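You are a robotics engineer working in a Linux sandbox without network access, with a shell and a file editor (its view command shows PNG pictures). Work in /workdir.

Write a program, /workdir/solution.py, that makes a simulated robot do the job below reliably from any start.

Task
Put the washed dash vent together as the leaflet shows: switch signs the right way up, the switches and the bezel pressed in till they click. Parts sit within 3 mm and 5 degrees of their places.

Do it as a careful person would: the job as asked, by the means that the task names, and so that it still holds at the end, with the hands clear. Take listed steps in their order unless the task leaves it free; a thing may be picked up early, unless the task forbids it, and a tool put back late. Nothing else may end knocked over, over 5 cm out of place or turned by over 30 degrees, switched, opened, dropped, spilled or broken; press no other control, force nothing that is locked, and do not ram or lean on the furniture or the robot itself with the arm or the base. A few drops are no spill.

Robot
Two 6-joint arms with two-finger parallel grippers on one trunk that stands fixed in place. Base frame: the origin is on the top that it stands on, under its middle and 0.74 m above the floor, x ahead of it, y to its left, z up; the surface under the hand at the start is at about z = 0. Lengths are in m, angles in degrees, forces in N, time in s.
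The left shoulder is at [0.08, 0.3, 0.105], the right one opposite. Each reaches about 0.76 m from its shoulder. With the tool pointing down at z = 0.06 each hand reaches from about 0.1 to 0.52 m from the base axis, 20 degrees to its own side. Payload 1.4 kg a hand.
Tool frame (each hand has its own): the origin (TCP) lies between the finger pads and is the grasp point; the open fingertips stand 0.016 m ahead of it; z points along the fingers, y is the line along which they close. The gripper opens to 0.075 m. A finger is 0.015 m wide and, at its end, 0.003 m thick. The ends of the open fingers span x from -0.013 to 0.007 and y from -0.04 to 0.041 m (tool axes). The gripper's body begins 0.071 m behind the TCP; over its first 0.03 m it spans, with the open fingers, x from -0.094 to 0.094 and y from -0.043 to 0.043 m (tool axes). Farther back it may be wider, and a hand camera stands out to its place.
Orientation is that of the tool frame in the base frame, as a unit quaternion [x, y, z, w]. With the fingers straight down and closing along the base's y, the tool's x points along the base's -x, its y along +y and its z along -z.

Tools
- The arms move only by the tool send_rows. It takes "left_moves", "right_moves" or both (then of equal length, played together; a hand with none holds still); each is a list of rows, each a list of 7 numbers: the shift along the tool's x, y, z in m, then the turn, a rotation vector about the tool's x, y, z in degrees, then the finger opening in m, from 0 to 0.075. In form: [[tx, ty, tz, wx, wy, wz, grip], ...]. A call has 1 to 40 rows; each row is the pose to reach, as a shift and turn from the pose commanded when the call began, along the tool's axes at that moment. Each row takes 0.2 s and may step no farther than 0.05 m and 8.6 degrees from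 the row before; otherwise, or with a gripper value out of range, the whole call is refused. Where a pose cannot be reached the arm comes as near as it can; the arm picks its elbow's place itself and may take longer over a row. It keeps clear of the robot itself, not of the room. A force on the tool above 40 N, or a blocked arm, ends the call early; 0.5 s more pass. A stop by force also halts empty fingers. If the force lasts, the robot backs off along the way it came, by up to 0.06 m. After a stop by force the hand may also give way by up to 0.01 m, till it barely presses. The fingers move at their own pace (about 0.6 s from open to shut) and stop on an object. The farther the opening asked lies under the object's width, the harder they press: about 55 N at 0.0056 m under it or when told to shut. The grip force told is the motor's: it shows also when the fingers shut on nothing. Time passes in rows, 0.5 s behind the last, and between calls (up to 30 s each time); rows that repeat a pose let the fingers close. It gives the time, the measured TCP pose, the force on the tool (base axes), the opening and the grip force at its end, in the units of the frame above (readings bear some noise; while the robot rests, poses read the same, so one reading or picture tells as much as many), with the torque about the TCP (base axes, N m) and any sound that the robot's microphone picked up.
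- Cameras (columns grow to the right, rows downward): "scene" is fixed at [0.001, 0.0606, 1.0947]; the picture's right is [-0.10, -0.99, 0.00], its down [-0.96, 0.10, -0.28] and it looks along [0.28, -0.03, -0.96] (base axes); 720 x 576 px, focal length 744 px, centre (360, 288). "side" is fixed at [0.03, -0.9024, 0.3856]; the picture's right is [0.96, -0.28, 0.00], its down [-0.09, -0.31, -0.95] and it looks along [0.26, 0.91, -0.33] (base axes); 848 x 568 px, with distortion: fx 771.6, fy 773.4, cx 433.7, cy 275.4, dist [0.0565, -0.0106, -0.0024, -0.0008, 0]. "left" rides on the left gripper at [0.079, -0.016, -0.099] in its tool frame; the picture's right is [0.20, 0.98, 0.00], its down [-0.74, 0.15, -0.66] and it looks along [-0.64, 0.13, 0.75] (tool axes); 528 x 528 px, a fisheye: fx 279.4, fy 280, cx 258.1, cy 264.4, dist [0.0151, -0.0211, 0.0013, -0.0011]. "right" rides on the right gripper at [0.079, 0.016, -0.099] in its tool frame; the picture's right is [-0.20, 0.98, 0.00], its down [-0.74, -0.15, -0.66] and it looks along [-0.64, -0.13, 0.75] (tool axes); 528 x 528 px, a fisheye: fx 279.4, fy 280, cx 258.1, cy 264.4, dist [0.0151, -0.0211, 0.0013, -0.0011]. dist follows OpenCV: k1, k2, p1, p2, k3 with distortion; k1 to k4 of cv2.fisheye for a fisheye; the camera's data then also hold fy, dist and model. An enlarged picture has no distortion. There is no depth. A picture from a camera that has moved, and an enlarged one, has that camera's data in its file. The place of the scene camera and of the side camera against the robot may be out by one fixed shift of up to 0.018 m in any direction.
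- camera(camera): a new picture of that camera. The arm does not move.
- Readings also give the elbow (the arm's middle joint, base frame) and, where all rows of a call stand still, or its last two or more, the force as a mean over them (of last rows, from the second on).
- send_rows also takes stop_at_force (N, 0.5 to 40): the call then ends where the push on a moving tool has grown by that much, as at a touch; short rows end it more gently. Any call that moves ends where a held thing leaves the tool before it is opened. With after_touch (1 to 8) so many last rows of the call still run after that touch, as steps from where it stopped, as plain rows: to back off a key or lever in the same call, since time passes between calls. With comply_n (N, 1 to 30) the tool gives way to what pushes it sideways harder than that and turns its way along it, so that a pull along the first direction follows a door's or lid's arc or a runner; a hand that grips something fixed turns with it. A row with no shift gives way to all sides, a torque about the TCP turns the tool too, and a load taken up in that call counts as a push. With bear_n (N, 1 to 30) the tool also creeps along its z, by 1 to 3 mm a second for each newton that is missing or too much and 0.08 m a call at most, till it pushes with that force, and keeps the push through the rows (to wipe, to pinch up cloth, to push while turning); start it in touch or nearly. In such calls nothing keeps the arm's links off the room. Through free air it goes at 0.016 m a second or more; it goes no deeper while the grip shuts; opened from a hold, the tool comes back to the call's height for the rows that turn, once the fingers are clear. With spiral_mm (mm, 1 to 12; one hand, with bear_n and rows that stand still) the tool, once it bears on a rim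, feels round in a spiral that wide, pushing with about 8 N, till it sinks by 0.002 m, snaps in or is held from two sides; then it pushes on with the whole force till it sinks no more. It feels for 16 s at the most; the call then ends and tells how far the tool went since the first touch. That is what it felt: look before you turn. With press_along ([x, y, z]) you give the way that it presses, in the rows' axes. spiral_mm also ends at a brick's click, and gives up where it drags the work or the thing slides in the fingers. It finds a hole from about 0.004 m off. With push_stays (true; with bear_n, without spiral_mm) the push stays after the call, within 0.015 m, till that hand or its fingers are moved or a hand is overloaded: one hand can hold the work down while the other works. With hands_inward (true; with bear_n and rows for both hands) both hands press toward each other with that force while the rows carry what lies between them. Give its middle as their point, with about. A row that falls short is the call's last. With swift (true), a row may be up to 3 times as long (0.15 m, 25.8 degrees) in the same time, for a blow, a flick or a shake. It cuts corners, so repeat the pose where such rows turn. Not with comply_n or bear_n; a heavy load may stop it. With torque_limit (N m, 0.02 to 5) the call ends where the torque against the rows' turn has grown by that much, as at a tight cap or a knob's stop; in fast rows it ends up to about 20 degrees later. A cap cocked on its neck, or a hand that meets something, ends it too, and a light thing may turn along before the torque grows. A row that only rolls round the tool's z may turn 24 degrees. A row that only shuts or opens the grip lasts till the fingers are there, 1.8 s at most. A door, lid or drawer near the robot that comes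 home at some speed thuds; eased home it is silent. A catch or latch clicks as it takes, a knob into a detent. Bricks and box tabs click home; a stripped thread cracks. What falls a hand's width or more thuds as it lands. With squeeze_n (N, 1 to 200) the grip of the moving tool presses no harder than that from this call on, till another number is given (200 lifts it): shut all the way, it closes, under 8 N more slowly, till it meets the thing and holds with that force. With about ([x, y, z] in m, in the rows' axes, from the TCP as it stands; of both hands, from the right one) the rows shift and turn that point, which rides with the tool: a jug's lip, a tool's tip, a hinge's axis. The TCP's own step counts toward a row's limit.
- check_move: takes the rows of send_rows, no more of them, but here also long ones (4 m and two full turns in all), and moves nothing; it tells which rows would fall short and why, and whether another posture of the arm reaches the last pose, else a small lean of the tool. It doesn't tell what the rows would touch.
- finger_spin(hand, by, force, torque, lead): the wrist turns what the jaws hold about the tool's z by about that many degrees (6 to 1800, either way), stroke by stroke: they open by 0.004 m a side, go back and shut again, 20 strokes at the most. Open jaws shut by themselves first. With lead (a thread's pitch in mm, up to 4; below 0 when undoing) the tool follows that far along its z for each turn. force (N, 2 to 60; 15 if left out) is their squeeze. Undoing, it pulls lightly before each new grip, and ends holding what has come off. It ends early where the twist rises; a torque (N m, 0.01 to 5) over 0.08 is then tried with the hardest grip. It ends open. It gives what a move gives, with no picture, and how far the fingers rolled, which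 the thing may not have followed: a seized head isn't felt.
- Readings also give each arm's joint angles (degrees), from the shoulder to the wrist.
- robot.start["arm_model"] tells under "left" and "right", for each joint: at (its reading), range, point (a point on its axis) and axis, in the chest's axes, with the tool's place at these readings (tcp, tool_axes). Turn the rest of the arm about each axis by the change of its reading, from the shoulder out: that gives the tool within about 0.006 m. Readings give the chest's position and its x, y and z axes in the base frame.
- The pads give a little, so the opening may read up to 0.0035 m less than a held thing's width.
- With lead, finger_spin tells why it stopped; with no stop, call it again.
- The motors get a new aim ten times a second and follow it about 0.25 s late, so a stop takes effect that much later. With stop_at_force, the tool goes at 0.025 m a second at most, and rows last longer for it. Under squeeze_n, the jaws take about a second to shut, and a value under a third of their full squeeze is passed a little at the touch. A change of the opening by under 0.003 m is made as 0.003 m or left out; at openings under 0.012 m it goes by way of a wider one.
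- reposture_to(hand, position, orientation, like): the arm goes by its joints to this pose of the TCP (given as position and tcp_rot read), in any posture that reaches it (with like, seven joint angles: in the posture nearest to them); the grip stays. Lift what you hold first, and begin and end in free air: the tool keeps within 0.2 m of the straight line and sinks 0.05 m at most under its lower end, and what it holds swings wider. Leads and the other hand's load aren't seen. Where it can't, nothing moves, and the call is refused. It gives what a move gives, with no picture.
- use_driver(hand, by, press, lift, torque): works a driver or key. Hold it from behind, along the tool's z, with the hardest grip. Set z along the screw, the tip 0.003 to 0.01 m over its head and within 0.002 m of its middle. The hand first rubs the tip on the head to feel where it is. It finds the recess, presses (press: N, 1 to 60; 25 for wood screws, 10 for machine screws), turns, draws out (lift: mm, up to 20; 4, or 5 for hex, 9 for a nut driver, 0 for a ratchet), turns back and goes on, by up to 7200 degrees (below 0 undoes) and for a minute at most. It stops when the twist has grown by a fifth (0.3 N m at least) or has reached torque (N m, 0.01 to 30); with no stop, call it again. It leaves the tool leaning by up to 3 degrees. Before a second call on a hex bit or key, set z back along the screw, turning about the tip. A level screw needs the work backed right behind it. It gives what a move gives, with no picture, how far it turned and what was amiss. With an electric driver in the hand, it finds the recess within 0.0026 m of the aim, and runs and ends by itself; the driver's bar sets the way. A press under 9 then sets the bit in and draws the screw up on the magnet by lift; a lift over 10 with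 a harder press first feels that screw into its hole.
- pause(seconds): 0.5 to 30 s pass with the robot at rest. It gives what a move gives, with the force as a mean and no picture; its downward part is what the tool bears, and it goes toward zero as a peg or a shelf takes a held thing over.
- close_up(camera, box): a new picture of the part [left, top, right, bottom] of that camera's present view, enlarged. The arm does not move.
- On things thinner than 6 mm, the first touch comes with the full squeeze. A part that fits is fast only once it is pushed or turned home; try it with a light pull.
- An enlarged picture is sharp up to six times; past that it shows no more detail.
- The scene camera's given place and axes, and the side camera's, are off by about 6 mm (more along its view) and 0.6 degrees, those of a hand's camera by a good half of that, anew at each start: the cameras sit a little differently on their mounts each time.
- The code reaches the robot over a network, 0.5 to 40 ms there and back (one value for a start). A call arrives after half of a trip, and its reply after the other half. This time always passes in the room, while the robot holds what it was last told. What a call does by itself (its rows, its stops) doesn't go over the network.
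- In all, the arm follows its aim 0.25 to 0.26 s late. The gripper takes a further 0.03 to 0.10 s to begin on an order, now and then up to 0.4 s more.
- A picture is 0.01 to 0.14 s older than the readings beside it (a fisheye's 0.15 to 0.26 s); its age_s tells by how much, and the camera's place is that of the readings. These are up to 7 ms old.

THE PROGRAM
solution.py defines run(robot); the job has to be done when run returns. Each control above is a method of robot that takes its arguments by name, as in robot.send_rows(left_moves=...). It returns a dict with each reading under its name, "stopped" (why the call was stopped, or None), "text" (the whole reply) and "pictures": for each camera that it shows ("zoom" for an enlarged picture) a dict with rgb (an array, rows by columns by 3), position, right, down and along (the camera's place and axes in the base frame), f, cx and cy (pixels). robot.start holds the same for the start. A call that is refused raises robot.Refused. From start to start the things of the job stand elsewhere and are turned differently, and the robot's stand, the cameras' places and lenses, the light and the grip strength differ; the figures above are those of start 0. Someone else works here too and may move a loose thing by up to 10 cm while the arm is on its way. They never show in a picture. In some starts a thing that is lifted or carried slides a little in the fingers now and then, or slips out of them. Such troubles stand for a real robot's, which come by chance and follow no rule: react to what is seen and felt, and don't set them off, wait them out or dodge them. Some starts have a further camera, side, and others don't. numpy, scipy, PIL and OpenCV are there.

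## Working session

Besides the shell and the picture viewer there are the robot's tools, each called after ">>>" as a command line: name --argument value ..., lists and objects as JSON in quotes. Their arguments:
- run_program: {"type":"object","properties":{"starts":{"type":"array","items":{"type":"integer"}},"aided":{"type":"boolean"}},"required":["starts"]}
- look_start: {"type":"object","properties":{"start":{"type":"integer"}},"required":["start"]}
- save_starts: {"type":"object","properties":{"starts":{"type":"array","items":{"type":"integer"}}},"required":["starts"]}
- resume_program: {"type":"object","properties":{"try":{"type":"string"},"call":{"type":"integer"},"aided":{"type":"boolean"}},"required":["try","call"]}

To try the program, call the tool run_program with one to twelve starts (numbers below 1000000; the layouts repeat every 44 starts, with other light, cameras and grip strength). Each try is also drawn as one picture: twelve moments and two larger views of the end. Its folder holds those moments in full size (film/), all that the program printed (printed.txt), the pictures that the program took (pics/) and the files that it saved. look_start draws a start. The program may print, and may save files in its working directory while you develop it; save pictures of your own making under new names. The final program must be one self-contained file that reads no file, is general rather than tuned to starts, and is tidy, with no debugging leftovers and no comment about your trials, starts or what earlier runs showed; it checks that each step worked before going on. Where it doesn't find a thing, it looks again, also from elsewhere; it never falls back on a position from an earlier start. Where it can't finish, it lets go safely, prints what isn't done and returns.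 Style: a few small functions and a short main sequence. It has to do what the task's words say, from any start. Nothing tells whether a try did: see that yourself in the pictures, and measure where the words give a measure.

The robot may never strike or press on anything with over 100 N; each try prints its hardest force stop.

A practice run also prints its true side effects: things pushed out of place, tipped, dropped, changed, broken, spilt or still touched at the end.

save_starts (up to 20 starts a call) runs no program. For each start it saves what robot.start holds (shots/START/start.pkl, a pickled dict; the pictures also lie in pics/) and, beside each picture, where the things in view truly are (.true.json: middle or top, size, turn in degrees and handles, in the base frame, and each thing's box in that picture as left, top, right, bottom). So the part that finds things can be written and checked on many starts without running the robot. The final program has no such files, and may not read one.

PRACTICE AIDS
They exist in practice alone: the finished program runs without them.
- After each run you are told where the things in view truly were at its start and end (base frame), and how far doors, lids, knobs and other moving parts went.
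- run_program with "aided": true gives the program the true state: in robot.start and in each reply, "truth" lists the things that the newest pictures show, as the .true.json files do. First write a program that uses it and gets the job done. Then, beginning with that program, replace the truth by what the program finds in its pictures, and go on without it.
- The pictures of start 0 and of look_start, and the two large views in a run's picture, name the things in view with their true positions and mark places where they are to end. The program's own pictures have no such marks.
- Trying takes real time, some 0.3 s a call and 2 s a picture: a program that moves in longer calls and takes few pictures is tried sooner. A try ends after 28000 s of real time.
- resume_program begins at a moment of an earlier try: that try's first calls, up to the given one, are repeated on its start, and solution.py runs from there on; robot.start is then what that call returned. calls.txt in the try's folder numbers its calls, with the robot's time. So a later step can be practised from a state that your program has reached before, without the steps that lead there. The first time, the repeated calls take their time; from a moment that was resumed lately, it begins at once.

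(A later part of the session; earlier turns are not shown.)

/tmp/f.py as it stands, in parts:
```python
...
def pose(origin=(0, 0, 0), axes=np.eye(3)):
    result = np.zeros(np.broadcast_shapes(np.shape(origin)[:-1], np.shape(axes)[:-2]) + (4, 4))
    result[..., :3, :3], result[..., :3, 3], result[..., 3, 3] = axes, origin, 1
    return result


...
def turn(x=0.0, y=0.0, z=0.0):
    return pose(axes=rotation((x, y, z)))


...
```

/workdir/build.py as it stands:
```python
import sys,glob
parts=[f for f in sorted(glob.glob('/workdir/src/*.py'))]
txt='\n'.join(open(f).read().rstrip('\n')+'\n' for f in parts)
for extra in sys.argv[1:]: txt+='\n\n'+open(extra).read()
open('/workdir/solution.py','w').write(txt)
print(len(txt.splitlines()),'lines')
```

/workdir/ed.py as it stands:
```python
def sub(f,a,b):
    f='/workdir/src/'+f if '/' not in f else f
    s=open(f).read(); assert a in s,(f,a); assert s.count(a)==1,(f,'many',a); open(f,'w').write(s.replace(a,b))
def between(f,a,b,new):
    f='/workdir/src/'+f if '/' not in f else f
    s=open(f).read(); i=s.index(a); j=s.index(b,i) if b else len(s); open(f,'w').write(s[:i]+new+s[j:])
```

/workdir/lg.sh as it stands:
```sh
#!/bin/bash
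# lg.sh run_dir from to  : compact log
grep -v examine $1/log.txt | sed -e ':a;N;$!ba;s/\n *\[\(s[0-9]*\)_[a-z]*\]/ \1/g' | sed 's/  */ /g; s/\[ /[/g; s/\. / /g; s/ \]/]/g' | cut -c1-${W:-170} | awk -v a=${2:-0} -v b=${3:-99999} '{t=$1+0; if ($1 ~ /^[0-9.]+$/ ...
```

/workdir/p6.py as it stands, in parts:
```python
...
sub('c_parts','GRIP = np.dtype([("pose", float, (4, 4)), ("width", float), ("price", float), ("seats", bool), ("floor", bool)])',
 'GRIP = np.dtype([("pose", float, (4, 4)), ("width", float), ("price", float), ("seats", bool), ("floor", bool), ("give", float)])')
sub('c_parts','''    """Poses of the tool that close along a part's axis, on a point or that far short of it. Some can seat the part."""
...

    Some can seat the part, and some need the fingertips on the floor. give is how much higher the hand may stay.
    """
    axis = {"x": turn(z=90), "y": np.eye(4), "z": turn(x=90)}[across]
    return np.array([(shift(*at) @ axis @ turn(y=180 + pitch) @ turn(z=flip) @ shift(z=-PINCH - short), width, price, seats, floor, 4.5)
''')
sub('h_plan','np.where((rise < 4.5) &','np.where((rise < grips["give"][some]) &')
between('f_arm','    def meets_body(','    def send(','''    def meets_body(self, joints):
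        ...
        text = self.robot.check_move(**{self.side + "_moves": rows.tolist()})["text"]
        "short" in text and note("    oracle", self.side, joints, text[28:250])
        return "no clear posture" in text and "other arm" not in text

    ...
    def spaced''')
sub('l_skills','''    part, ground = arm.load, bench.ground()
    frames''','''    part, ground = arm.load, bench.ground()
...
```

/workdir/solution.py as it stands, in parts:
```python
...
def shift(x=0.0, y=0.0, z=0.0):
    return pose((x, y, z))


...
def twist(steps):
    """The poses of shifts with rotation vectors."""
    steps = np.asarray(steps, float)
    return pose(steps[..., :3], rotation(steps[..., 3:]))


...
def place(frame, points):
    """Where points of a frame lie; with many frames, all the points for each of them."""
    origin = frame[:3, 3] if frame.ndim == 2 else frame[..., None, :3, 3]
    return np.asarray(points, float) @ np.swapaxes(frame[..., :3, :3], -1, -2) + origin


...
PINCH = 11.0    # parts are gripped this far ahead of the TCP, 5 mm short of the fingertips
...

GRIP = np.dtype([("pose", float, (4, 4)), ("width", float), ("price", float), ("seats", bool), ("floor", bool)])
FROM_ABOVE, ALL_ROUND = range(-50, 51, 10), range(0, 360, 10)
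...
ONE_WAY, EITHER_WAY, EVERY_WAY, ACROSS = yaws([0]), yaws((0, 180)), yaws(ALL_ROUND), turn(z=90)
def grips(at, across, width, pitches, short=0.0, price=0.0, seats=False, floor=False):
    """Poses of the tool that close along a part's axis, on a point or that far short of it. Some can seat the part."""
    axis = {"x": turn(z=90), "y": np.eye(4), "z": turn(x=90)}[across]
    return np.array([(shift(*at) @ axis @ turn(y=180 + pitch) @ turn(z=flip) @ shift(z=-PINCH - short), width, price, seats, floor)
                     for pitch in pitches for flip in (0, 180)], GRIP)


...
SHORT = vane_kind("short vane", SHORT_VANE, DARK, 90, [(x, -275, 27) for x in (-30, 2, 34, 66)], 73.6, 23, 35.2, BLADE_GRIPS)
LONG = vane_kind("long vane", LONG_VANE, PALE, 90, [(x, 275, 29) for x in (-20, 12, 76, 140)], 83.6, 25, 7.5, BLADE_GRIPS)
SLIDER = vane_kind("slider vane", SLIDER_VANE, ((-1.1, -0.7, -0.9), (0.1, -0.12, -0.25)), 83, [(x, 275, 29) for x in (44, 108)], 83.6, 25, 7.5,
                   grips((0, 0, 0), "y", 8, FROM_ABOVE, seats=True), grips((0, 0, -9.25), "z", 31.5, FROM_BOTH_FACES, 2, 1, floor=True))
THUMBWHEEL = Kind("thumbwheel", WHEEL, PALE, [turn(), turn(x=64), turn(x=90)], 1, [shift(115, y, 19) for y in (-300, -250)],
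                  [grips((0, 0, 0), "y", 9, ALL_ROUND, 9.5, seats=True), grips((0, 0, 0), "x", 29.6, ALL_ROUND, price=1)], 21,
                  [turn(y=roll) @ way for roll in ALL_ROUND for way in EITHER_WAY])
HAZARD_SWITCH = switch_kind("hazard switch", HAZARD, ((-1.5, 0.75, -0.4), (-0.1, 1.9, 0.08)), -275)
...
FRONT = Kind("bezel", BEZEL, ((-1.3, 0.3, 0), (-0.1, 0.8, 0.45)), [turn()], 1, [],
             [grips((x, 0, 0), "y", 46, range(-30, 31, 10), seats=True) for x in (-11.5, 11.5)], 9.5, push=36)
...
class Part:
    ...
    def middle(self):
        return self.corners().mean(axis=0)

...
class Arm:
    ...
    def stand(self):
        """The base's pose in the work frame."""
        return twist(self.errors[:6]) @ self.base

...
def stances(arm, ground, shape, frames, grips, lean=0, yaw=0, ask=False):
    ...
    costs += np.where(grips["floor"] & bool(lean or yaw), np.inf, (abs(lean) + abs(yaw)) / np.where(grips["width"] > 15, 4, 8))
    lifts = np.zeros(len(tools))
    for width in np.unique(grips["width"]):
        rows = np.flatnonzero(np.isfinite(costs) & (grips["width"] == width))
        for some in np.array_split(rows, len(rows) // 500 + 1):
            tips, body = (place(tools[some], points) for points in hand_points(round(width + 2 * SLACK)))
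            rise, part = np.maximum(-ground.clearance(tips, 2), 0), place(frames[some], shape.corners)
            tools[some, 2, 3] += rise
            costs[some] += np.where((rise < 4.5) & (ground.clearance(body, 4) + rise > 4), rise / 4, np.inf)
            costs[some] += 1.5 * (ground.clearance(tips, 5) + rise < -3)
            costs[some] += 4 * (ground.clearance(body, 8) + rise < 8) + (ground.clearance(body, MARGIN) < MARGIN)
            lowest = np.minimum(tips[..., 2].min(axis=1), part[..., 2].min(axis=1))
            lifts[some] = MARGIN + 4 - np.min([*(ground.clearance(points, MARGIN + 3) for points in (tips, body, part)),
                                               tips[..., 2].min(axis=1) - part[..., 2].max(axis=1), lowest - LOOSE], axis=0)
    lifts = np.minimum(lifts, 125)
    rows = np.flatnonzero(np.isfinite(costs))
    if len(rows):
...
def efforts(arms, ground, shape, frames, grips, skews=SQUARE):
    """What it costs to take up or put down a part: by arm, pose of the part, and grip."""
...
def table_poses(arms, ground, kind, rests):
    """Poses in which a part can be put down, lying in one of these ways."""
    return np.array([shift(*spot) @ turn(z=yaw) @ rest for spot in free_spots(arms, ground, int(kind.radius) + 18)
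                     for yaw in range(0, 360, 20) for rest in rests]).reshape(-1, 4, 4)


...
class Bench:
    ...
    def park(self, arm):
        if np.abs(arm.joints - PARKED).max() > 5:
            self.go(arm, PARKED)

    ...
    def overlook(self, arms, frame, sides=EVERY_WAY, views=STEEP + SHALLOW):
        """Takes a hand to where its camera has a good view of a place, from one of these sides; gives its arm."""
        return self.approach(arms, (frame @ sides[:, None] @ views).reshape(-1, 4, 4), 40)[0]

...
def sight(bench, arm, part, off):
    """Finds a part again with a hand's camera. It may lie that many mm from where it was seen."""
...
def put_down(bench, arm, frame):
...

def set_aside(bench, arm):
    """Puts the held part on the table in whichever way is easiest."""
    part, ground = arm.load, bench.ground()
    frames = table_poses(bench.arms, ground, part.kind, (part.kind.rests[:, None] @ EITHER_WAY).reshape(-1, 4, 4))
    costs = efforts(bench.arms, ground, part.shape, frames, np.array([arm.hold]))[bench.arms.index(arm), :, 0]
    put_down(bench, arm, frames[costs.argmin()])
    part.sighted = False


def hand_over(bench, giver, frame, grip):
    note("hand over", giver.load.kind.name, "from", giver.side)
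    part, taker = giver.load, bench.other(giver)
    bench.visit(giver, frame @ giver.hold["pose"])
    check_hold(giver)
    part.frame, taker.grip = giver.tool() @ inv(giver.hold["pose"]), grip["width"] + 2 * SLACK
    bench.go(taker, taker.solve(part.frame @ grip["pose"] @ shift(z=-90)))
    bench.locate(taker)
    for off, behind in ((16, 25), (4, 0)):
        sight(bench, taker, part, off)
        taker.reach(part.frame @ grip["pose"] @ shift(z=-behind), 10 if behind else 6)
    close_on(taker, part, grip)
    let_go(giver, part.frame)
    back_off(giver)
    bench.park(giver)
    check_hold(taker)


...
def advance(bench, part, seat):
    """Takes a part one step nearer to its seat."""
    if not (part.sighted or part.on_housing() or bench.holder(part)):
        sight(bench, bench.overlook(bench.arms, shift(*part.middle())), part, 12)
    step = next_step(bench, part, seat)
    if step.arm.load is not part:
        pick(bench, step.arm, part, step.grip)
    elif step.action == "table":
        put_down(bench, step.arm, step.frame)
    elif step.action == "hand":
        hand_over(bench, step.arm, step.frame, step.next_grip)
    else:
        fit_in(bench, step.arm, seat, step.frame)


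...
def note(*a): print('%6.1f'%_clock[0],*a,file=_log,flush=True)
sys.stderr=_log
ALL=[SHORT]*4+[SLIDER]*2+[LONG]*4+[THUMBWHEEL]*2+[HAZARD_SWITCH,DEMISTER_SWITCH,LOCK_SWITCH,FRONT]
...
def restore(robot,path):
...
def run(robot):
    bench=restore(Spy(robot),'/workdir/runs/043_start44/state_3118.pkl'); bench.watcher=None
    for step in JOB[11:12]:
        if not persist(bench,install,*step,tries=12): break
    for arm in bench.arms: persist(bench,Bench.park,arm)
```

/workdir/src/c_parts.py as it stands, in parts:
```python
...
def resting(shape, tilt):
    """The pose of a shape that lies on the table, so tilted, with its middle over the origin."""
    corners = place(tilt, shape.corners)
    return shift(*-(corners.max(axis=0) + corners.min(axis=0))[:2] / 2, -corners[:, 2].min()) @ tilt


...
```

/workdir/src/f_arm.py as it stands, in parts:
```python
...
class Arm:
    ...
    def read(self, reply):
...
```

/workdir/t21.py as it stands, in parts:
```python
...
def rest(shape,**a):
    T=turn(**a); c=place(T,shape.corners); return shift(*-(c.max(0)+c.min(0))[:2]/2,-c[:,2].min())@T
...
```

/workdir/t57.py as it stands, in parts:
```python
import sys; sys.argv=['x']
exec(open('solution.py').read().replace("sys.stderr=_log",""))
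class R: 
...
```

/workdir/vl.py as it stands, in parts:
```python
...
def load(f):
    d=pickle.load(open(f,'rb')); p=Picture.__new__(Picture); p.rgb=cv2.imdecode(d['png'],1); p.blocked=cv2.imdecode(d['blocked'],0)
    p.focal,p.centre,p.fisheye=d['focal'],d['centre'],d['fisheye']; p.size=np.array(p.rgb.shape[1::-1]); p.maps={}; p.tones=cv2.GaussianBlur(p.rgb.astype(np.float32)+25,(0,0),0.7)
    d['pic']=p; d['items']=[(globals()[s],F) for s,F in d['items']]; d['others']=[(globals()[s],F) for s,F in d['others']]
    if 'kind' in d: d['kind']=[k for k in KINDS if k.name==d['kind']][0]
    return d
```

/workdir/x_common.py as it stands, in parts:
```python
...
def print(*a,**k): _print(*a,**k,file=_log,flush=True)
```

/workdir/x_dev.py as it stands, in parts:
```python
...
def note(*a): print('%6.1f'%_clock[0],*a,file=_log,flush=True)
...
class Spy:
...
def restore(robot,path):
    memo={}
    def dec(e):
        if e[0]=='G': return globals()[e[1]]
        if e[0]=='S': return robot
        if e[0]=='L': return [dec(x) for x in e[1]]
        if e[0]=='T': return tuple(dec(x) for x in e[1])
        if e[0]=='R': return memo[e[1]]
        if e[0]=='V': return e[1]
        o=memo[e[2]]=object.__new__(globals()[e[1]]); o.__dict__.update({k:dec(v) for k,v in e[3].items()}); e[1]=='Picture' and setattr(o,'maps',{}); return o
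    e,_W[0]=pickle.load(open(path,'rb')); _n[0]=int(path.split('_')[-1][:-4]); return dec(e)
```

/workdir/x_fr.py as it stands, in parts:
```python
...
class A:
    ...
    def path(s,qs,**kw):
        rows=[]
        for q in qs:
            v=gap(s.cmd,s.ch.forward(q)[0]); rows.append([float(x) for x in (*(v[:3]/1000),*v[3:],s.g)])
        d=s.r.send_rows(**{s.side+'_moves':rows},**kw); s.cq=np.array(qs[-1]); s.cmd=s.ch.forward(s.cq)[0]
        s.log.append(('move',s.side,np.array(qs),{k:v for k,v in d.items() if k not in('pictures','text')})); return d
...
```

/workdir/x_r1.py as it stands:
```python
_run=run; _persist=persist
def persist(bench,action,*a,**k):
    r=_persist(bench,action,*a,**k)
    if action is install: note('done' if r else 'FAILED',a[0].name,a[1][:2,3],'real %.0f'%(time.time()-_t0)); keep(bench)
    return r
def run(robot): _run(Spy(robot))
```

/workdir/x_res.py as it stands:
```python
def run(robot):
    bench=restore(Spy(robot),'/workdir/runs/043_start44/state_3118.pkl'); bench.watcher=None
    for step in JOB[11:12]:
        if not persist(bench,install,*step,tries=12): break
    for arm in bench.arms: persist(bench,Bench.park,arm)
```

```bash
cd /workdir; W=170 ./lg.sh runs/046_start44 | grep -v "guises\|reach \[\|oracle\|register\|locate" | head -50; grep oracle runs/046_start44/log.txt | sed -E 's/.*oracle (left|right) \[[^]]*\]/\1/; s/-?[0-9.]+//g; s/[, ]+/ /g' | sort | uniq -c | sort -rn | head -12 | cut -c1-220
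```

```text
 791.5 sight any 0.79 0.76 first 0.79 0.77
 791.5 sight thumbwheel 0.79 0.77 167 [0.4 1.1 1.5 -0.2 0.4 -0.2] TRUE [-145 -284 15.] err [0.4 1.6 1.4] tilt 0/4 yaw -21 s001
 791.5 pick thumbwheel right [-144.6 -282.4 16.4] width 9.0 tool z [-1.5 -4.5 -8.8] (12, -20)
 810.4 sight thumbwheel 0.76 0.73 165 [-0.8 -0.8 -0.3 0.2 0.5 0.2] TRUE [-145 -284 15.] err [-0.4 0.7 1.1] tilt 0/4 yaw -21 s002
 818.2 short None [49.6 -3.6 128.4 82.9 97.9 2.9] [50.4 -1.2 134.7 75 98.6 3.5]
 818.9 short None [49.6 -3.6 128.4 82.9 97.9 2.9] [50.4 -1.2 134.7 75 98.6 3.3]
 819.6 short None [49.6 -3.6 128.4 82.9 97.9 2.9] [50.4 -1.2 134.7 75 98.6 3.3]
 819.6 sight thumbwheel 0.74 0.70 163 [-0.8 -0.6 -0.3 -0.1 0.3 0.3] TRUE [-145 -284 15.] err [-1.2 0.2 0.8] tilt 0/5 yaw -21 s003
 820.6 short None [49.6 -3.6 128.4 82.9 97.9 2.9] [50.8 0.7 137.7 69.8 98.6 3.3]
 821.4 short None [49.6 -3.6 128.4 82.9 97.9 2.9] [50.8 0.7 137.7 69.8 98.6 3.3]
 822.1 short None [49.6 -3.6 128.4 82.9 97.9 3] [50.8 0.7 137.7 69.8 98.6 3.3]
 822.1 SETBACK Setback("the right hand doesn't get to the thumbwheel") [('persist', 1894), ('install', 1863), ('advance', 1833), ('pick', 1641)]
 823.6 pick thumbwheel right [-146.2 -283.8 15.8] width 9.0 tool z [-3.3 -3.2 -8.9] (-12, 0)
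 825.6 short None [49.6 -3.7 128.5 82.9 97.9 3] [45.1 -4.1 128.7 84.6 87.8 -29.9]
 825.6 SETBACK Setback('the right arm fell short (None)') [('pick', 1632), ('visit', 1341), ('go', 1330), ('travel', 862)]
 827.1 pick thumbwheel right [-146.2 -283.8 15.8] width 9.0 tool z [-3.8 0.6 -9.2] (-22, 0)
 829.1 short None [49.6 -3.7 128.5 82.9 97.9 3] [26.3 -15.1 131.8 84.2 75.4 -48.8]
 829.1 SETBACK Setback('the right arm fell short (None)') [('pick', 1632), ('visit', 1341), ('go', 1330), ('travel', 862)]
 830.6 pick thumbwheel right [-146.2 -283.8 15.8] width 9.0 tool z [-3.3 -3.2 -8.9] (-12, 0)
 832.6 short None [49.6 -3.7 128.5 82.9 97.8 3] [45.1 -4.1 128.7 84.6 87.8 -29.9]
 832.6 SETBACK Setback('the right arm fell short (None)') [('pick', 1632), ('visit', 1341), ('go', 1330), ('travel', 862)]
 840.4 survey [('beze', 142, 14, 17, 0.93), ('haza', 221, -282, 28, 0.92), ('demi', 32, -447, 28, 0.76), ('lock', 161, -183, 28, 0.81), ('thum', -145, -284, 15, 0.44)]
 866.9 sight any 0.79 0.75 first 0.76 0.74
 866.9 sight thumbwheel 0.79 0.75 127 [1 1.7 2.2 -3.9 -0.3 -179.8] TRUE [-145 -284 15.] err [1 2.2 2.1] tilt 0/1 yaw -21 s004
 866.9 plan thumbwheel cost 17.7 first 9.9
 866.9 pick thumbwheel right [-144 -281.8 17.1] width 29.6 tool z [-2.3 -1.3 -9.6] (12, 0)
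 887.6 CALL 3426 {} stopped in row 21 (right hand): the arm was blocked (arm near the robot's body); the commanded pose is now the measured one | right hand out of reach,
 887.6 short stopped in row 21 (right hand): the arm was blocked (arm near the robot's body); the commanded pose is now the measured one [4.5 -15.8 130.4 80.3 91.3 34.2] 
 887.6 SETBACK Setback("the right arm fell short (stopped in row 21 (right hand): the arm was blocked (arm near the robot's body); the commanded pose is now the measured 
 889.1 pick thumbwheel right [-144 -281.8 17.1] width 9.0 tool z [-3.4 1.6 -9.3] (-22, 0)
 892.0 short None [10.1 -16.1 130.5 81.1 84.3 0.5] [21.2 -18.7 133 83.6 72.3 -52.7]
 892.0 SETBACK Setback('the right arm fell short (None)') [('pick', 1632), ('visit', 1341), ('go', 1330), ('travel', 862)]
 893.5 pick thumbwheel right [-144 -281.8 17.1] width 9.0 tool z [-2 -3.1 -9.3] (-12, 20)
 895.5 short None [10.1 -16.1 130.5 81.1 84.3 0.5] [52.8 -11.1 131.3 83.6 89.4 -41.1]
 895.5 SETBACK Setback('the right arm fell short (None)') [('pick', 1632), ('visit', 1341), ('go', 1330), ('travel', 862)]
 897.0 plan thumbwheel cost 24.0 first 17.1
 897.0 pick thumbwheel right [-144 -281.8 17.1] width 29.6 tool z [-4.9 0.1 -8.7] (0, 20)
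 900.7 sight thumbwheel 0.76 0.68 175 [-1.8 -1.7 -0 0 -0.2 -0.3] TRUE [-145 -284 15.] err [-0.8 0.6 2.1] tilt 0/1 yaw -21 s005
 900.7 SETBACK Setback('the right hand has no room at the thumbwheel') [('install', 1863), ('advance', 1833), ('pick', 1634), ('stance', 1585)]
 907.9 survey [('beze', 142, 14, 17, 0.94), ('haza', 221, -282, 28, 0.92), ('demi', 32, -447, 28, 0.75), ('lock', 161, -183, 28, 0.81)]
 927.4 survey [('beze', 142, 14, 17, 0.94), ('haza', 221, -282, 28, 0.92), ('demi', 32, -447, 28, 0.75), ('lock', 161, -183, 28, 0.81)]
 945.7 survey [('beze', 142, 14, 17, 0.94), ('haza', 221, -282, 28, 0.92), ('demi', 32, -447, 28, 0.75), ('lock', 161, -183, 28, 0.81)]
 962.6 survey [('beze', 142, 14, 17, 0.94), ('haza', 221, -282, 28, 0.92), ('demi', 32, -447, 28, 0.75), ('lock', 161, -183, 28, 0.81)]
 982.1 survey [('beze', 142, 14, 17, 0.94), ('haza', 221, -282, 28, 0.92), ('demi', 32, -447, 28, 0.75), ('lock', 161, -183, 28, 0.81)]
 997.9 survey [('beze', 142, 14, 17, 0.94), ('haza', 221, -282, 28, 0.92), ('demi', 32, -447, 28, 0.75), ('lock', 161, -183, 28, 0.81)]
1013.6 survey [('beze', 142, 14, 17, 0.94), ('haza', 221, -282, 28, 0.92), ('demi', 32, -447, 28, 0.75), ('lock', 161, -183, 28, 0.81), ('thum', -145, -283, 15, 0.7)]
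1031.5 sight any 0.80 0.76 first 0.79 0.77
1031.5 sight thumbwheel 0.79 0.77 167 [0.9 0.5 1.7 -0.3 -0.6 -0.1] TRUE [-145 -284 15.] err [0.4 2 1.5] tilt 0/3 yaw -21 s006
1031.5 pick thumbwheel right [-144.6 -282 16.5] width 9.0 tool z [-0.4 -5.5 -8.3] (22, -20)
1051.0 sight thumbwheel 0.77 0.70 152 [-0.8 -1.1 -0.8 -0.6 -0.3 0.3] TRUE [-145 -284 15.] err [-0.4 0.9 0.7] tilt 0/4 yaw -21 s007
```

```bash
cd /workdir; sed -i "s/f='\/workdir\/src\/'+f if '\/' not in f else f/f='\/workdir\/src\/'+f.removesuffix('.py')+'.py' if '\/' not in f else f/" ed.py; python3 p6.py && python3 - <<'E'
import re
s=open('/workdir/x_dev.py').read()
s=s.replace("e,_W[0]=pickle.load(open(path,'rb')); _n[0]=int(path.split('_')[-1][:-4]); return dec(e)","""e,_W[0]=pickle.load(open(path,'rb')); _n[0]=int(path.split('_')[-1][:-4]); b=dec(e)
    b.__dict__.setdefault('dropped',False); b.watcher=None
    return b""")
open('/workdir/x_dev.py','w').write(s)
E
python3 build.py x_dev.py x_r1.py x_res.py
```

```text
2024 lines
```

>>> resume_program --try "043_start44" --call 3118 --aided true

```text
start 44: the program ran to its end; ended at 911 s after 451 calls; force stops 0; side effects: none; picture: runs/047_start44/film.png
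truly, at the start (base frame, m): short vane middle [0.24, -0.245, 0.016], turned -90.0 degrees; short vane middle [0.272, -0.245, 0.016], turned -90.0 degrees; short vane middle [0.304, -0.245, 0.016], turned -90.0 degrees; short vane middle [0.336, -0.245, 0.016], turned -90.0 degrees; long vane middle [0.25, 0.305, 0.017], turned -90.0 degrees; long vane middle [0.282, 0.305, 0.017], turned -90.0 degrees; long vane middle [0.346, 0.305, 0.017], turned -90.0 degrees; long vane middle [0.41, 0.305, 0.017], turned -90.0 degrees; slider vane middle [0.045, 0.116, 0.004], turned 163.0 degrees; slider vane middle [0.512, 0.361, 0.004], turned -80.0 degrees; vent thumbwheel middle [0.184, -0.027, 0.015], turned -65.0 degrees; vent thumbwheel middle [0.125, -0.254, 0.015], turned -21.0 degrees; hazard switch middle [0.491, -0.252, 0.014], turned 159.0 degrees; demister switch middle [0.302, -0.417, 0.014], turned 41.0 degrees; lock switch middle [0.431, -0.153, 0.014], turned -171.0 degrees; vent bezel middle [0.412, 0.044, 0.009], turned -89.0 degrees
truly, at the end (base frame, m): short vane middle [0.27, -0.056, 0.031], turned -180.0 degrees; short vane middle [0.27, 0.078, 0.031], turned -180.0 degrees; short vane middle [0.27, 0.116, 0.031], turned -180.0 degrees; short vane middle [0.271, -0.018, 0.031], turned 0.0 degrees; long vane middle [0.247, 0.096, 0.06], turned 90.0 degrees; long vane middle [0.293, 0.096, 0.06], turned 90.0 degrees; long vane middle [0.293, -0.037, 0.06], turned 90.0 degrees; long vane middle [0.247, -0.038, 0.06], turned 90.0 degrees; slider vane middle [0.27, -0.037, 0.063], turned 90.0 degrees; slider vane middle [0.27, 0.097, 0.063], turned 90.0 degrees; vent thumbwheel middle [0.27, 0.161, 0.062], turned 90.0 degrees; vent thumbwheel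 middle [0.27, -0.101, 0.062], turned -91.0 degrees; hazard switch middle [0.491, -0.252, 0.014], turned 159.0 degrees; demister switch middle [0.302, -0.417, 0.014], turned 41.0 degrees; lock switch middle [0.431, -0.153, 0.014], turned -171.0 degrees; vent bezel middle [0.412, 0.044, 0.009], turned -89.0 degrees
setback: the right hand doesn't get to the thumbwheel
setback: the right hand doesn't get to the thumbwheel
```

```bash
cd /workdir; W=170 ./lg.sh runs/047_start44 | grep -v "guises\|reach \[\|oracle\|register\|locate\|survey" | head -30; grep oracle runs/047_start44/log.txt | sed -E 's/.*oracle (left|right) \[[^]]*\]/\1/; s/-?[0-9.]+//g; s/[, ]+/ /g' | sort | uniq -c | sort -rn | head -12 | cut -c1-200
```

```text
 791.6 sight any 0.78 0.75 first 0.79 0.76
 791.6 sight thumbwheel 0.79 0.76 167 [0.4 1.1 1.4 -0.2 0.4 -0.4] TRUE [-145 -284 15.] err [0.4 1.6 1.3] tilt 0/4 yaw -21 s001
 791.6 pick thumbwheel right [-144.6 -282.4 16.3] width 9.0 tool z [-1.6 -4 -9] (0, 0)
 812.1 sight thumbwheel 0.77 0.75 165 [0.2 -0.3 0.3 -0 -0.5 0.4] TRUE [-145 -284 15.] err [0.6 1.3 1.6] tilt 0/4 yaw -21 s002
 821.8 short None [52.8 -4.1 132 79.4 94.4 -17.2] [53.4 -2.1 135.3 74.9 95 -17.9]
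 822.5 short None [52.8 -4.1 132 79.4 94.4 -17.2] [53.4 -2.1 135.3 74.9 95 -17.9]
 823.3 short None [52.8 -4.1 132 79.4 94.4 -17.2] [53.4 -2.1 135.3 74.9 95 -17.9]
 823.3 sight thumbwheel 0.81 0.75 172 [-1.2 -0.7 -0 0 -0.2 0.2] TRUE [-145 -284 15.] err [-0.6 0.6 1.6] tilt 0/3 yaw -21 s003
 824.3 short None [52.8 -4.1 132 79.4 94.4 -17.2] [53.8 0.2 138.2 69.9 94.9 -17.5]
 825.0 short None [52.8 -4.1 132 79.4 94.4 -17.2] [53.8 0.2 138.2 69.9 94.9 -17.5]
 825.7 short None [52.8 -4.1 132 79.4 94.4 -17.2] [53.8 0.2 138.2 69.9 94.9 -17.5]
 825.7 SETBACK Setback("the right hand doesn't get to the thumbwheel") [('persist', 1906), ('install', 1873), ('advance', 1843), ('pick', 1650)]
 834.1 pick thumbwheel right [-145.6 -283.4 16.6] width 9.0 tool z [-0.1 -5.9 -8.1] (0, 20)
 843.4 sight thumbwheel 0.81 0.76 119 [0.1 0.1 0.2 0.1 0.4 -0.3] TRUE [-145 -284 15.] err [-0.5 0.8 1.8] tilt 0/4 yaw -21 s004
 846.1 sight thumbwheel 0.84 0.80 128 [0.1 0.2 -0.7 -0.4 0.6 -0.1] TRUE [-145 -284 15.] err [-0.4 1 1.1] tilt 0/4 yaw -21 s005
 847.8 short None [67.2 5.9 135.8 75.4 100.5 -22] [67.2 7.3 137.6 71 99.8 -21.7]
 848.5 short None [67.2 5.9 135.8 75.4 100.5 -22] [67.1 7.3 137.6 71 99.7 -21.1]
 849.2 short None [67.2 6 135.8 75.4 100.5 -22] [67.1 7.3 137.6 71 99.7 -21.1]
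 849.2 SETBACK Setback("the right hand doesn't get to the thumbwheel") [('persist', 1906), ('install', 1873), ('advance', 1843), ('pick', 1650)]
 860.5 pick thumbwheel right [-145.4 -283 16.1] width 9.0 tool z [-3.8 0.5 -9.2] (-22, 0)
 869.3 sight any 0.70 0.64 first 0.70 0.63
 869.3 sight thumbwheel 0.70 0.63 179 [-0.1 -0.9 0.2 -0.1 -0.8 0.1] TRUE [-145 -284 15.] err [-0.5 0.1 1.3] tilt 0/4 yaw -21 s006
 873.7 sight thumbwheel 0.70 0.62 144 [-0.9 0.4 0.1 -0.2 -0.4 0] TRUE [-145 -284 15.] err [-1.4 0.5 1.4] tilt 0/3 yaw -21 s007
 878.6 closed 8.2 of 9.0
 881.0 hold 0.80 0.75 69 [-2.8 -0 -1.4 -0.4 -1.3 0.5] op 8.2 TRUE [-148 -281 63.] err [-1.5 -1 1.7] tilt 25/23 yaw -20 s008
 881.0 seat thumbwheel right [0 -131 83.] tool z [1.7 -0.1 -9.9]
 884.8 hold 0.87 0.83 68 [0.2 0.2 -0 0.7 -0.1 -0.8] op 8.2 TRUE [-6 -137 112.] err [-1.2 -0.1 0.7] tilt 2/1 yaw -89 s009
 884.8 aim off [-7.2 -6.1 29.7 -0.8 0.8 1.5]
 892.9 hold 0.88 0.76 68 [0 0 0.1 0.4 0 -0.3] op 8.2 TRUE [-1 -131 91.] err [-0.5 0.6 0.1] tilt 3/0 yaw -90 s010
 892.9 aim off [-1.5 0.6 8.1 -0.4 0.3 0.6]
    123 left row (row : the arm would meet the robot's body; short by m and degrees; no clear posture reaches the last pose from here)
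     67 right row (row : the arm would meet the robot's body; short by m and degrees; no clear posture reaches the last pose from here; it does with the tool turned by [ ] degrees about the base axes)
     60 right row (row : the arm would meet the other arm; short by m and degrees; no clear posture reaches the last pose from here)
     20 right row (row : the arm would meet the robot's body; short by m and degrees; no clear posture reaches the last pose from here)
     14 right row (row : the arm would meet the other arm; short by m and degrees; no clear posture reaches the last pose from here; it does with the tool turned by [ ] degrees about the base axes)
      4 left row (row : the arm would meet the robot's body; short by m and degrees; no clear posture reaches the last pose from here; it does with the tool turned by [ ] degrees about the base axes)
      1 left row (row : the arm would meet the robot's body; short by m and degrees; another posture of the arm reaches the last pose)
```

```bash
cd /workdir; grep oracle runs/047_start44/log.txt | awk '$1>826 && $1<845' | grep right | sed 's/  */ /g' | cut -c1-150 | awk '!s[$4 $5 $6 $7]++' | head -40; grep "plan" runs/047_start44/log.txt
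```

```text
 834.1 oracle right [ 55. -0.5 140. 70.3 94.6 -17.3] row 9, 10 (row 9: the arm would meet the robot's body; short by 0.006 m and 3.0 degrees; no clear
 834.1 oracle right [ 53.5 -0.5 137.5 70.3 94.6 -17.3] row 10 (row 10: the arm would meet the robot's body; short by 0.027 m and 18.0 degrees; no clea
 834.1 oracle right [ 69.2 7.6 139.2 71.7 100.2 -21.1] row 10 (row 10: the arm would meet the robot's body; short by 0.017 m and 18.0 degrees; no clea
 834.1 oracle right [ 66.5 -4. 143. 69.5 98.1 -25.1] row 9, 10 (row 9: the arm would meet the robot's body; short by 0.004 m and 2.0 degrees; no clear
 834.1 oracle right [ 65. -4. 140.5 69.5 98.1 -25.1] row 10 (row 10: the arm would meet the robot's body; short by 0.018 m and 15.0 degrees; no clear 
 834.1 oracle right [ 13.7 -1.4 133.6 82. 81.8 8.3] row 10 (row 10: the arm would meet the robot's body; short by 0.005 m and 2.0 degrees; no clear po
 834.1 oracle right [ 43.7 1.5 138.2 70.9 91. -9.5] row 9, 10 (row 9: the arm would meet the robot's body; short by 0.005 m and 2.0 degrees; no clear 
 834.1 oracle right [ 42.2 1.5 135.7 70.9 91. -9.5] row 10 (row 10: the arm would meet the robot's body; short by 0.028 m and 14.0 degrees; no clear p
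 834.1 oracle right [ 75.7 6.3 141.3 70.4 106.1 -8.9] row 9, 10 (row 9: the arm would meet the robot's body; short by 0.015 m and 11.0 degrees; no cle
 834.1 oracle right [ 74.2 6.3 138.8 70.4 106.1 -8.9] row 10 (row 10: the arm would meet the robot's body; short by 0.028 m and 28.0 degrees; no clear
 834.1 oracle right [ 29.4 -17.2 137.1 79.5 93.7 27.5] row 10 (row 10: the arm would meet the robot's body; short by 0.015 m and 6.0 degrees; no clear
 834.1 oracle right [ 24.6 -7.9 134.4 81.4 90.5 23.5] row 10 (row 10: the arm would meet the robot's body; short by 0.011 m and 4.0 degrees; no clear 
 834.1 oracle right [ 20.8 1.5 131.9 83.6 88. 20.3] row 10 (row 10: the arm would meet the robot's body; short by 0.009 m and 3.0 degrees; no clear po
 834.1 oracle right [ 51.8 1.9 138.7 70.9 98.1 3.1] row 9, 10 (row 9: the arm would meet the robot's body; short by 0.009 m and 5.0 degrees; no clear 
 834.1 oracle right [ 50.3 1.9 136.2 70.9 98.1 3.1] row 10 (row 10: the arm would meet the robot's body; short by 0.03 m and 17.0 degrees; no clear po
 834.1 oracle right [ 47.3 3.1 137.8 72.4 88. -29.3] row 10 (row 10: the arm would meet the robot's body; short by 0.008 m and 5.0 degrees; no clear p
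 834.1 oracle right [ 42.8 -7.3 141.7 70.2 85.2 -33.1] row 10 (row 10: the arm would meet the robot's body; short by 0.03 m and 18.0 degrees; no clear
 834.1 oracle right [ 41.3 -7.3 139.2 70.2 85.2 -33.1] row 10 (row 10: the arm would meet the robot's body; short by 0.008 m and 4.0 degrees; no clear
 834.1 oracle right [ 58.8 0.9 139.9 72.1 92. -36.8] row 10 (row 10: the arm would meet the robot's body; short by 0.003 m and 3.0 degrees; no clear p
 834.1 oracle right [ 53.2 -9.1 143. 70.6 88.4 -42.1] row 10 (row 10: the arm would meet the robot's body; short by 0.006 m and 4.0 degrees; no clear 
 834.1 oracle right [ 45.8 -18.4 145.8 70. 83.8 -48.9] row 10 (row 10: the arm would meet the robot's body; short by 0.021 m and 13.0 degrees; no clea
 834.1 oracle right [ 44.3 -18.4 143.3 70. 83.8 -48.9] row 10 (row 10: the arm would meet the robot's body; short by 0.005 m and 3.0 degrees; no clear
 834.1 oracle right [ 35.8 3.9 137. 72.2 84. -21.7] row 10 (row 10: the arm would meet the robot's body; short by 0.028 m and 14.0 degrees; no clear p
 834.1 oracle right [ 34.3 3.9 134.5 72.2 84. -21.7] row 10 (row 10: the arm would meet the robot's body; short by 0.011 m and 5.0 degrees; no clear p
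 834.1 oracle right [ 32.4 -7.1 141.5 69.5 82.1 -24. ] row 9, 10 (row 9: the arm would meet the robot's body; short by 0.018 m and 8.0 degrees; no cle
 834.1 oracle right [ 30.9 -7.1 139. 69.5 82.1 -24. ] row 10 (row 10: the arm would meet the robot's body; short by 0.041 m and 20.0 degrees; no clear
 834.1 oracle right [ 44.6 -14.1 146.3 68.2 103.7 43.1] row 10 (row 10: the arm would meet the robot's body; short by 0.007 m and 3.0 degrees; no clea
 834.1 oracle right [ 37. -10.9 135. 82.1 99.3 37.3] row 10 (row 10: the arm would meet the robot's body; short by 0.012 m and 5.0 degrees; no clear p
 834.1 oracle right [ 31.1 -2.9 132.6 83.7 95.6 33.1] row 10 (row 10: the arm would meet the robot's body; short by 0.01 m and 4.0 degrees; no clear p
 834.1 oracle right [ 58.2 4.3 138.6 71.8 103.8 13.7] row 10 (row 10: the arm would meet the robot's body; short by 0.029 m and 20.0 degrees; no clear
 834.1 oracle right [ 56.7 4.3 136.1 71.8 103.8 13.7] row 10 (row 10: the arm would meet the robot's body; short by 0.019 m and 11.0 degrees; no clear
 834.1 oracle right [ 20.4 -17.3 145.7 71.2 71.1 -54.5] row 10 (row 10: the arm would meet the robot's body; short by 0.021 m and 10.0 degrees; no cle
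 834.1 oracle right [ 29.1 -9.7 142.5 71.5 75.9 -47.8] row 10 (row 10: the arm would meet the robot's body; short by 0.003 m and 2.0 degrees; no clear
 834.1 oracle right [ 25.1 -2. 139.8 71.6 76.2 -34.3] row 10 (row 10: the arm would meet the robot's body; short by 0.039 m and 19.0 degrees; no clear
 834.1 oracle right [ 23.6 -2. 137.3 71.6 76.2 -34.3] row 10 (row 10: the arm would meet the robot's body; short by 0.019 m and 9.0 degrees; no clear 
```

```bash
cd /workdir; cat > p7.py <<'E'
from ed import *
sub('m_main','''        sight(bench, bench.overlook(bench.arms, shift(*part.middle())), part, 12)
''','''        arm = bench.overlook(bench.arms, shift(*part.middle()))
        sight(bench, arm, part, 12)
        if any(norm(part.middle() - place(one.stand(), one.chain.points[0])) < 150 for one in bench.arms):
            bench.park(arm)
''')
E
python3 p7.py; python3 - <<'E'
import sys; sys.argv=['x']
import os; os.chdir('/workdir')
exec(open('solution.py').read().replace("sys.stderr=_log",""))
class R: 
    start={}; Refused=Exception
bench=restore(R(),'/workdir/runs/043_start44/state_3118.pkl')
for a in bench.arms: print(a.chain.points, place(a.stand(), a.chain.points[0]))
E
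```

```text
[[ 60.  299.9  64.1]
 [ 80.  299.9 105. ]
 [ 80.  299.9 369. ]
 [ 20.  299.9 614. ]
 [ 19.9 299.9 688. ]
 [ 19.9 299.9 688. ]] [-206.5  272.1   63.1]
[[  60.  -300.1   64.1]
 [  80.  -300.1  105. ]
 [  80.  -300.1  369. ]
 [  19.9 -300.1  614.1]
 [  20.  -300.1  688.1]
 [  20.  -300.1  688.1]] [-217.6 -329.9   63.5]
```

```bash
cd /workdir; cat > p8.py <<'E'
from ed import *
sub('m_main','< 150 for one','< 170 for one')
sub('c_parts',', ("floor", bool), ("give", float)])',', ("floor", bool)])')
sub('c_parts','''    Some can seat the part, and some need the fingertips on the floor. give is how much higher the hand may stay.
''','''    Some can seat the part, and some need the fingertips on the floor.
''')
sub('c_parts','seats, floor, 4.5)','seats, floor)')
sub('h_plan','np.where((rise < grips["give"][some]) &','np.where((rise < 4.5) &')
between('l_skills','def set_aside(','def hand_over(','''def set_aside(bench, arm):
    """Puts the held part on the table in whichever way is easiest, if need be from just above it."""
    part, ground = arm.load, bench.ground()
    frames = table_poses(bench.arms, ground, part.kind, (part.kind.rests[:, None] @ EITHER_WAY).reshape(-1, 4, 4))
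    for height in (0, 5, 10, 20):
        costs = efforts(bench.arms, ground, part.shape, shift(z=height) @ frames, np.array([arm.hold]))[bench.arms.index(arm), :, 0]
        if np.isfinite(costs).any():
            break
    put_down(bench, arm, shift(z=height) @ frames[costs.argmin()])
    part.frame, part.sighted = frames[costs.argmin()], False


''')
E
python3 p8.py; python3 build.py x_dev.py x_r1.py; cat > t58.py <<'E'
import sys; sys.argv=['x']
exec(open('solution.py').read().replace("sys.stderr=_log",""))
import glob, collections
class R: 
    start={}; Refused=Exception
st=sorted(glob.glob('/workdir/runs/043_start31/state_*.pkl'),key=lambda s:int(s.split('_')[-1][:-4]))[11]
bench=restore(R(),st); rng=np.random.default_rng(0); ground=bench.ground(); arm=bench.arms[1]
for kind in (HAZARD_SWITCH,THUMBWHEEL,SLIDER,LONG,SHORT,FRONT):
    frames=table_poses(bench.arms,ground,kind,(kind.rests[:,None]@EITHER_WAY).reshape(-1,4,4)); C=collections.Counter()
    for k in range(60):
        for _ in range(500):
            g=kind.grips[rng.integers(len(kind.grips))].copy(); rest=kind.rests[rng.integers(len(kind.rests))]
            if (rest@g['pose'])[2,2]<-0.5 and abs((rest@g['pose'])[2,1])<0.5: break
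        g['pose']=g['pose']@shift(z=PINCH)@twist(rng.normal(size=6)*(2,0,2,12,10,8))@shift(z=-PINCH)
        for h in (0,5,10,20,None):
            if h is None or np.isfinite(efforts(bench.arms,ground,kind.shape,shift(z=h)@frames,np.array([g]))[1]).any(): break
        C[h]+=1
        if h is None and C[h]<3: print('   ',(rest@g['pose'])[2,:3].round(2))
    print(kind.name,len(frames),dict(C))
E
python3 t58.py
```

```text
2022 lines
    [-0.3  0.5 -0.8]
hazard switch 864 {0: 52, 5: 3, 20: 2, None: 1, 10: 2}
    [ 1.  -0.1 -0.2]
    [ 0.9 -0.2 -0.4]
thumbwheel 432 {0: 53, None: 5, 20: 2}
    [ 0.9 -0.1 -0.4]
    [-0.8 -0.3 -0.5]
slider vane 288 {0: 52, 10: 2, None: 3, 5: 2, 20: 1}
long vane 288 {0: 51, 5: 4, 20: 4, 10: 1}
    [ 0.8 -0.3 -0.5]
    [-0.9  0.2 -0.4]
short vane 288 {0: 50, 20: 4, 5: 4, None: 2}
    [-0.4 -0.5 -0.8]
bezel 144 {0: 59, None: 1}
```

```bash
cd /workdir; cat > p9.py <<'E'
from ed import *
between('l_skills','def set_aside(','def hand_over(','''def set_aside(bench, arm):
    """Puts the held part on the table in whichever way is easiest; if need be from just above it, or as it hangs."""
    part, ground = arm.load, bench.ground()
    hanging = resting(part.shape, turn(y=180) @ pose(axes=arm.hold["pose"][:3, :3].T))
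    for rests, height in itertools.product(((part.kind.rests[:, None] @ EITHER_WAY).reshape(-1, 4, 4), [hanging]), (0, 5, 15)):
        frames = table_poses(bench.arms, ground, part.kind, rests)
        costs = efforts(bench.arms, ground, part.shape, shift(z=height) @ frames, np.array([arm.hold]))[bench.arms.index(arm), :, 0]
        if np.isfinite(costs).any():
            break
    put_down(bench, arm, shift(z=height) @ frames[costs.argmin()])
    part.frame, part.sighted = frames[costs.argmin()], False


''')
sub('f_arm','''        "short" in text and note("    oracle", self.side, joints, text[28:250])
''','')
E
python3 p9.py; python3 build.py x_dev.py x_r1.py; cp -r src bak/src_048
```

```text
2022 lines
```

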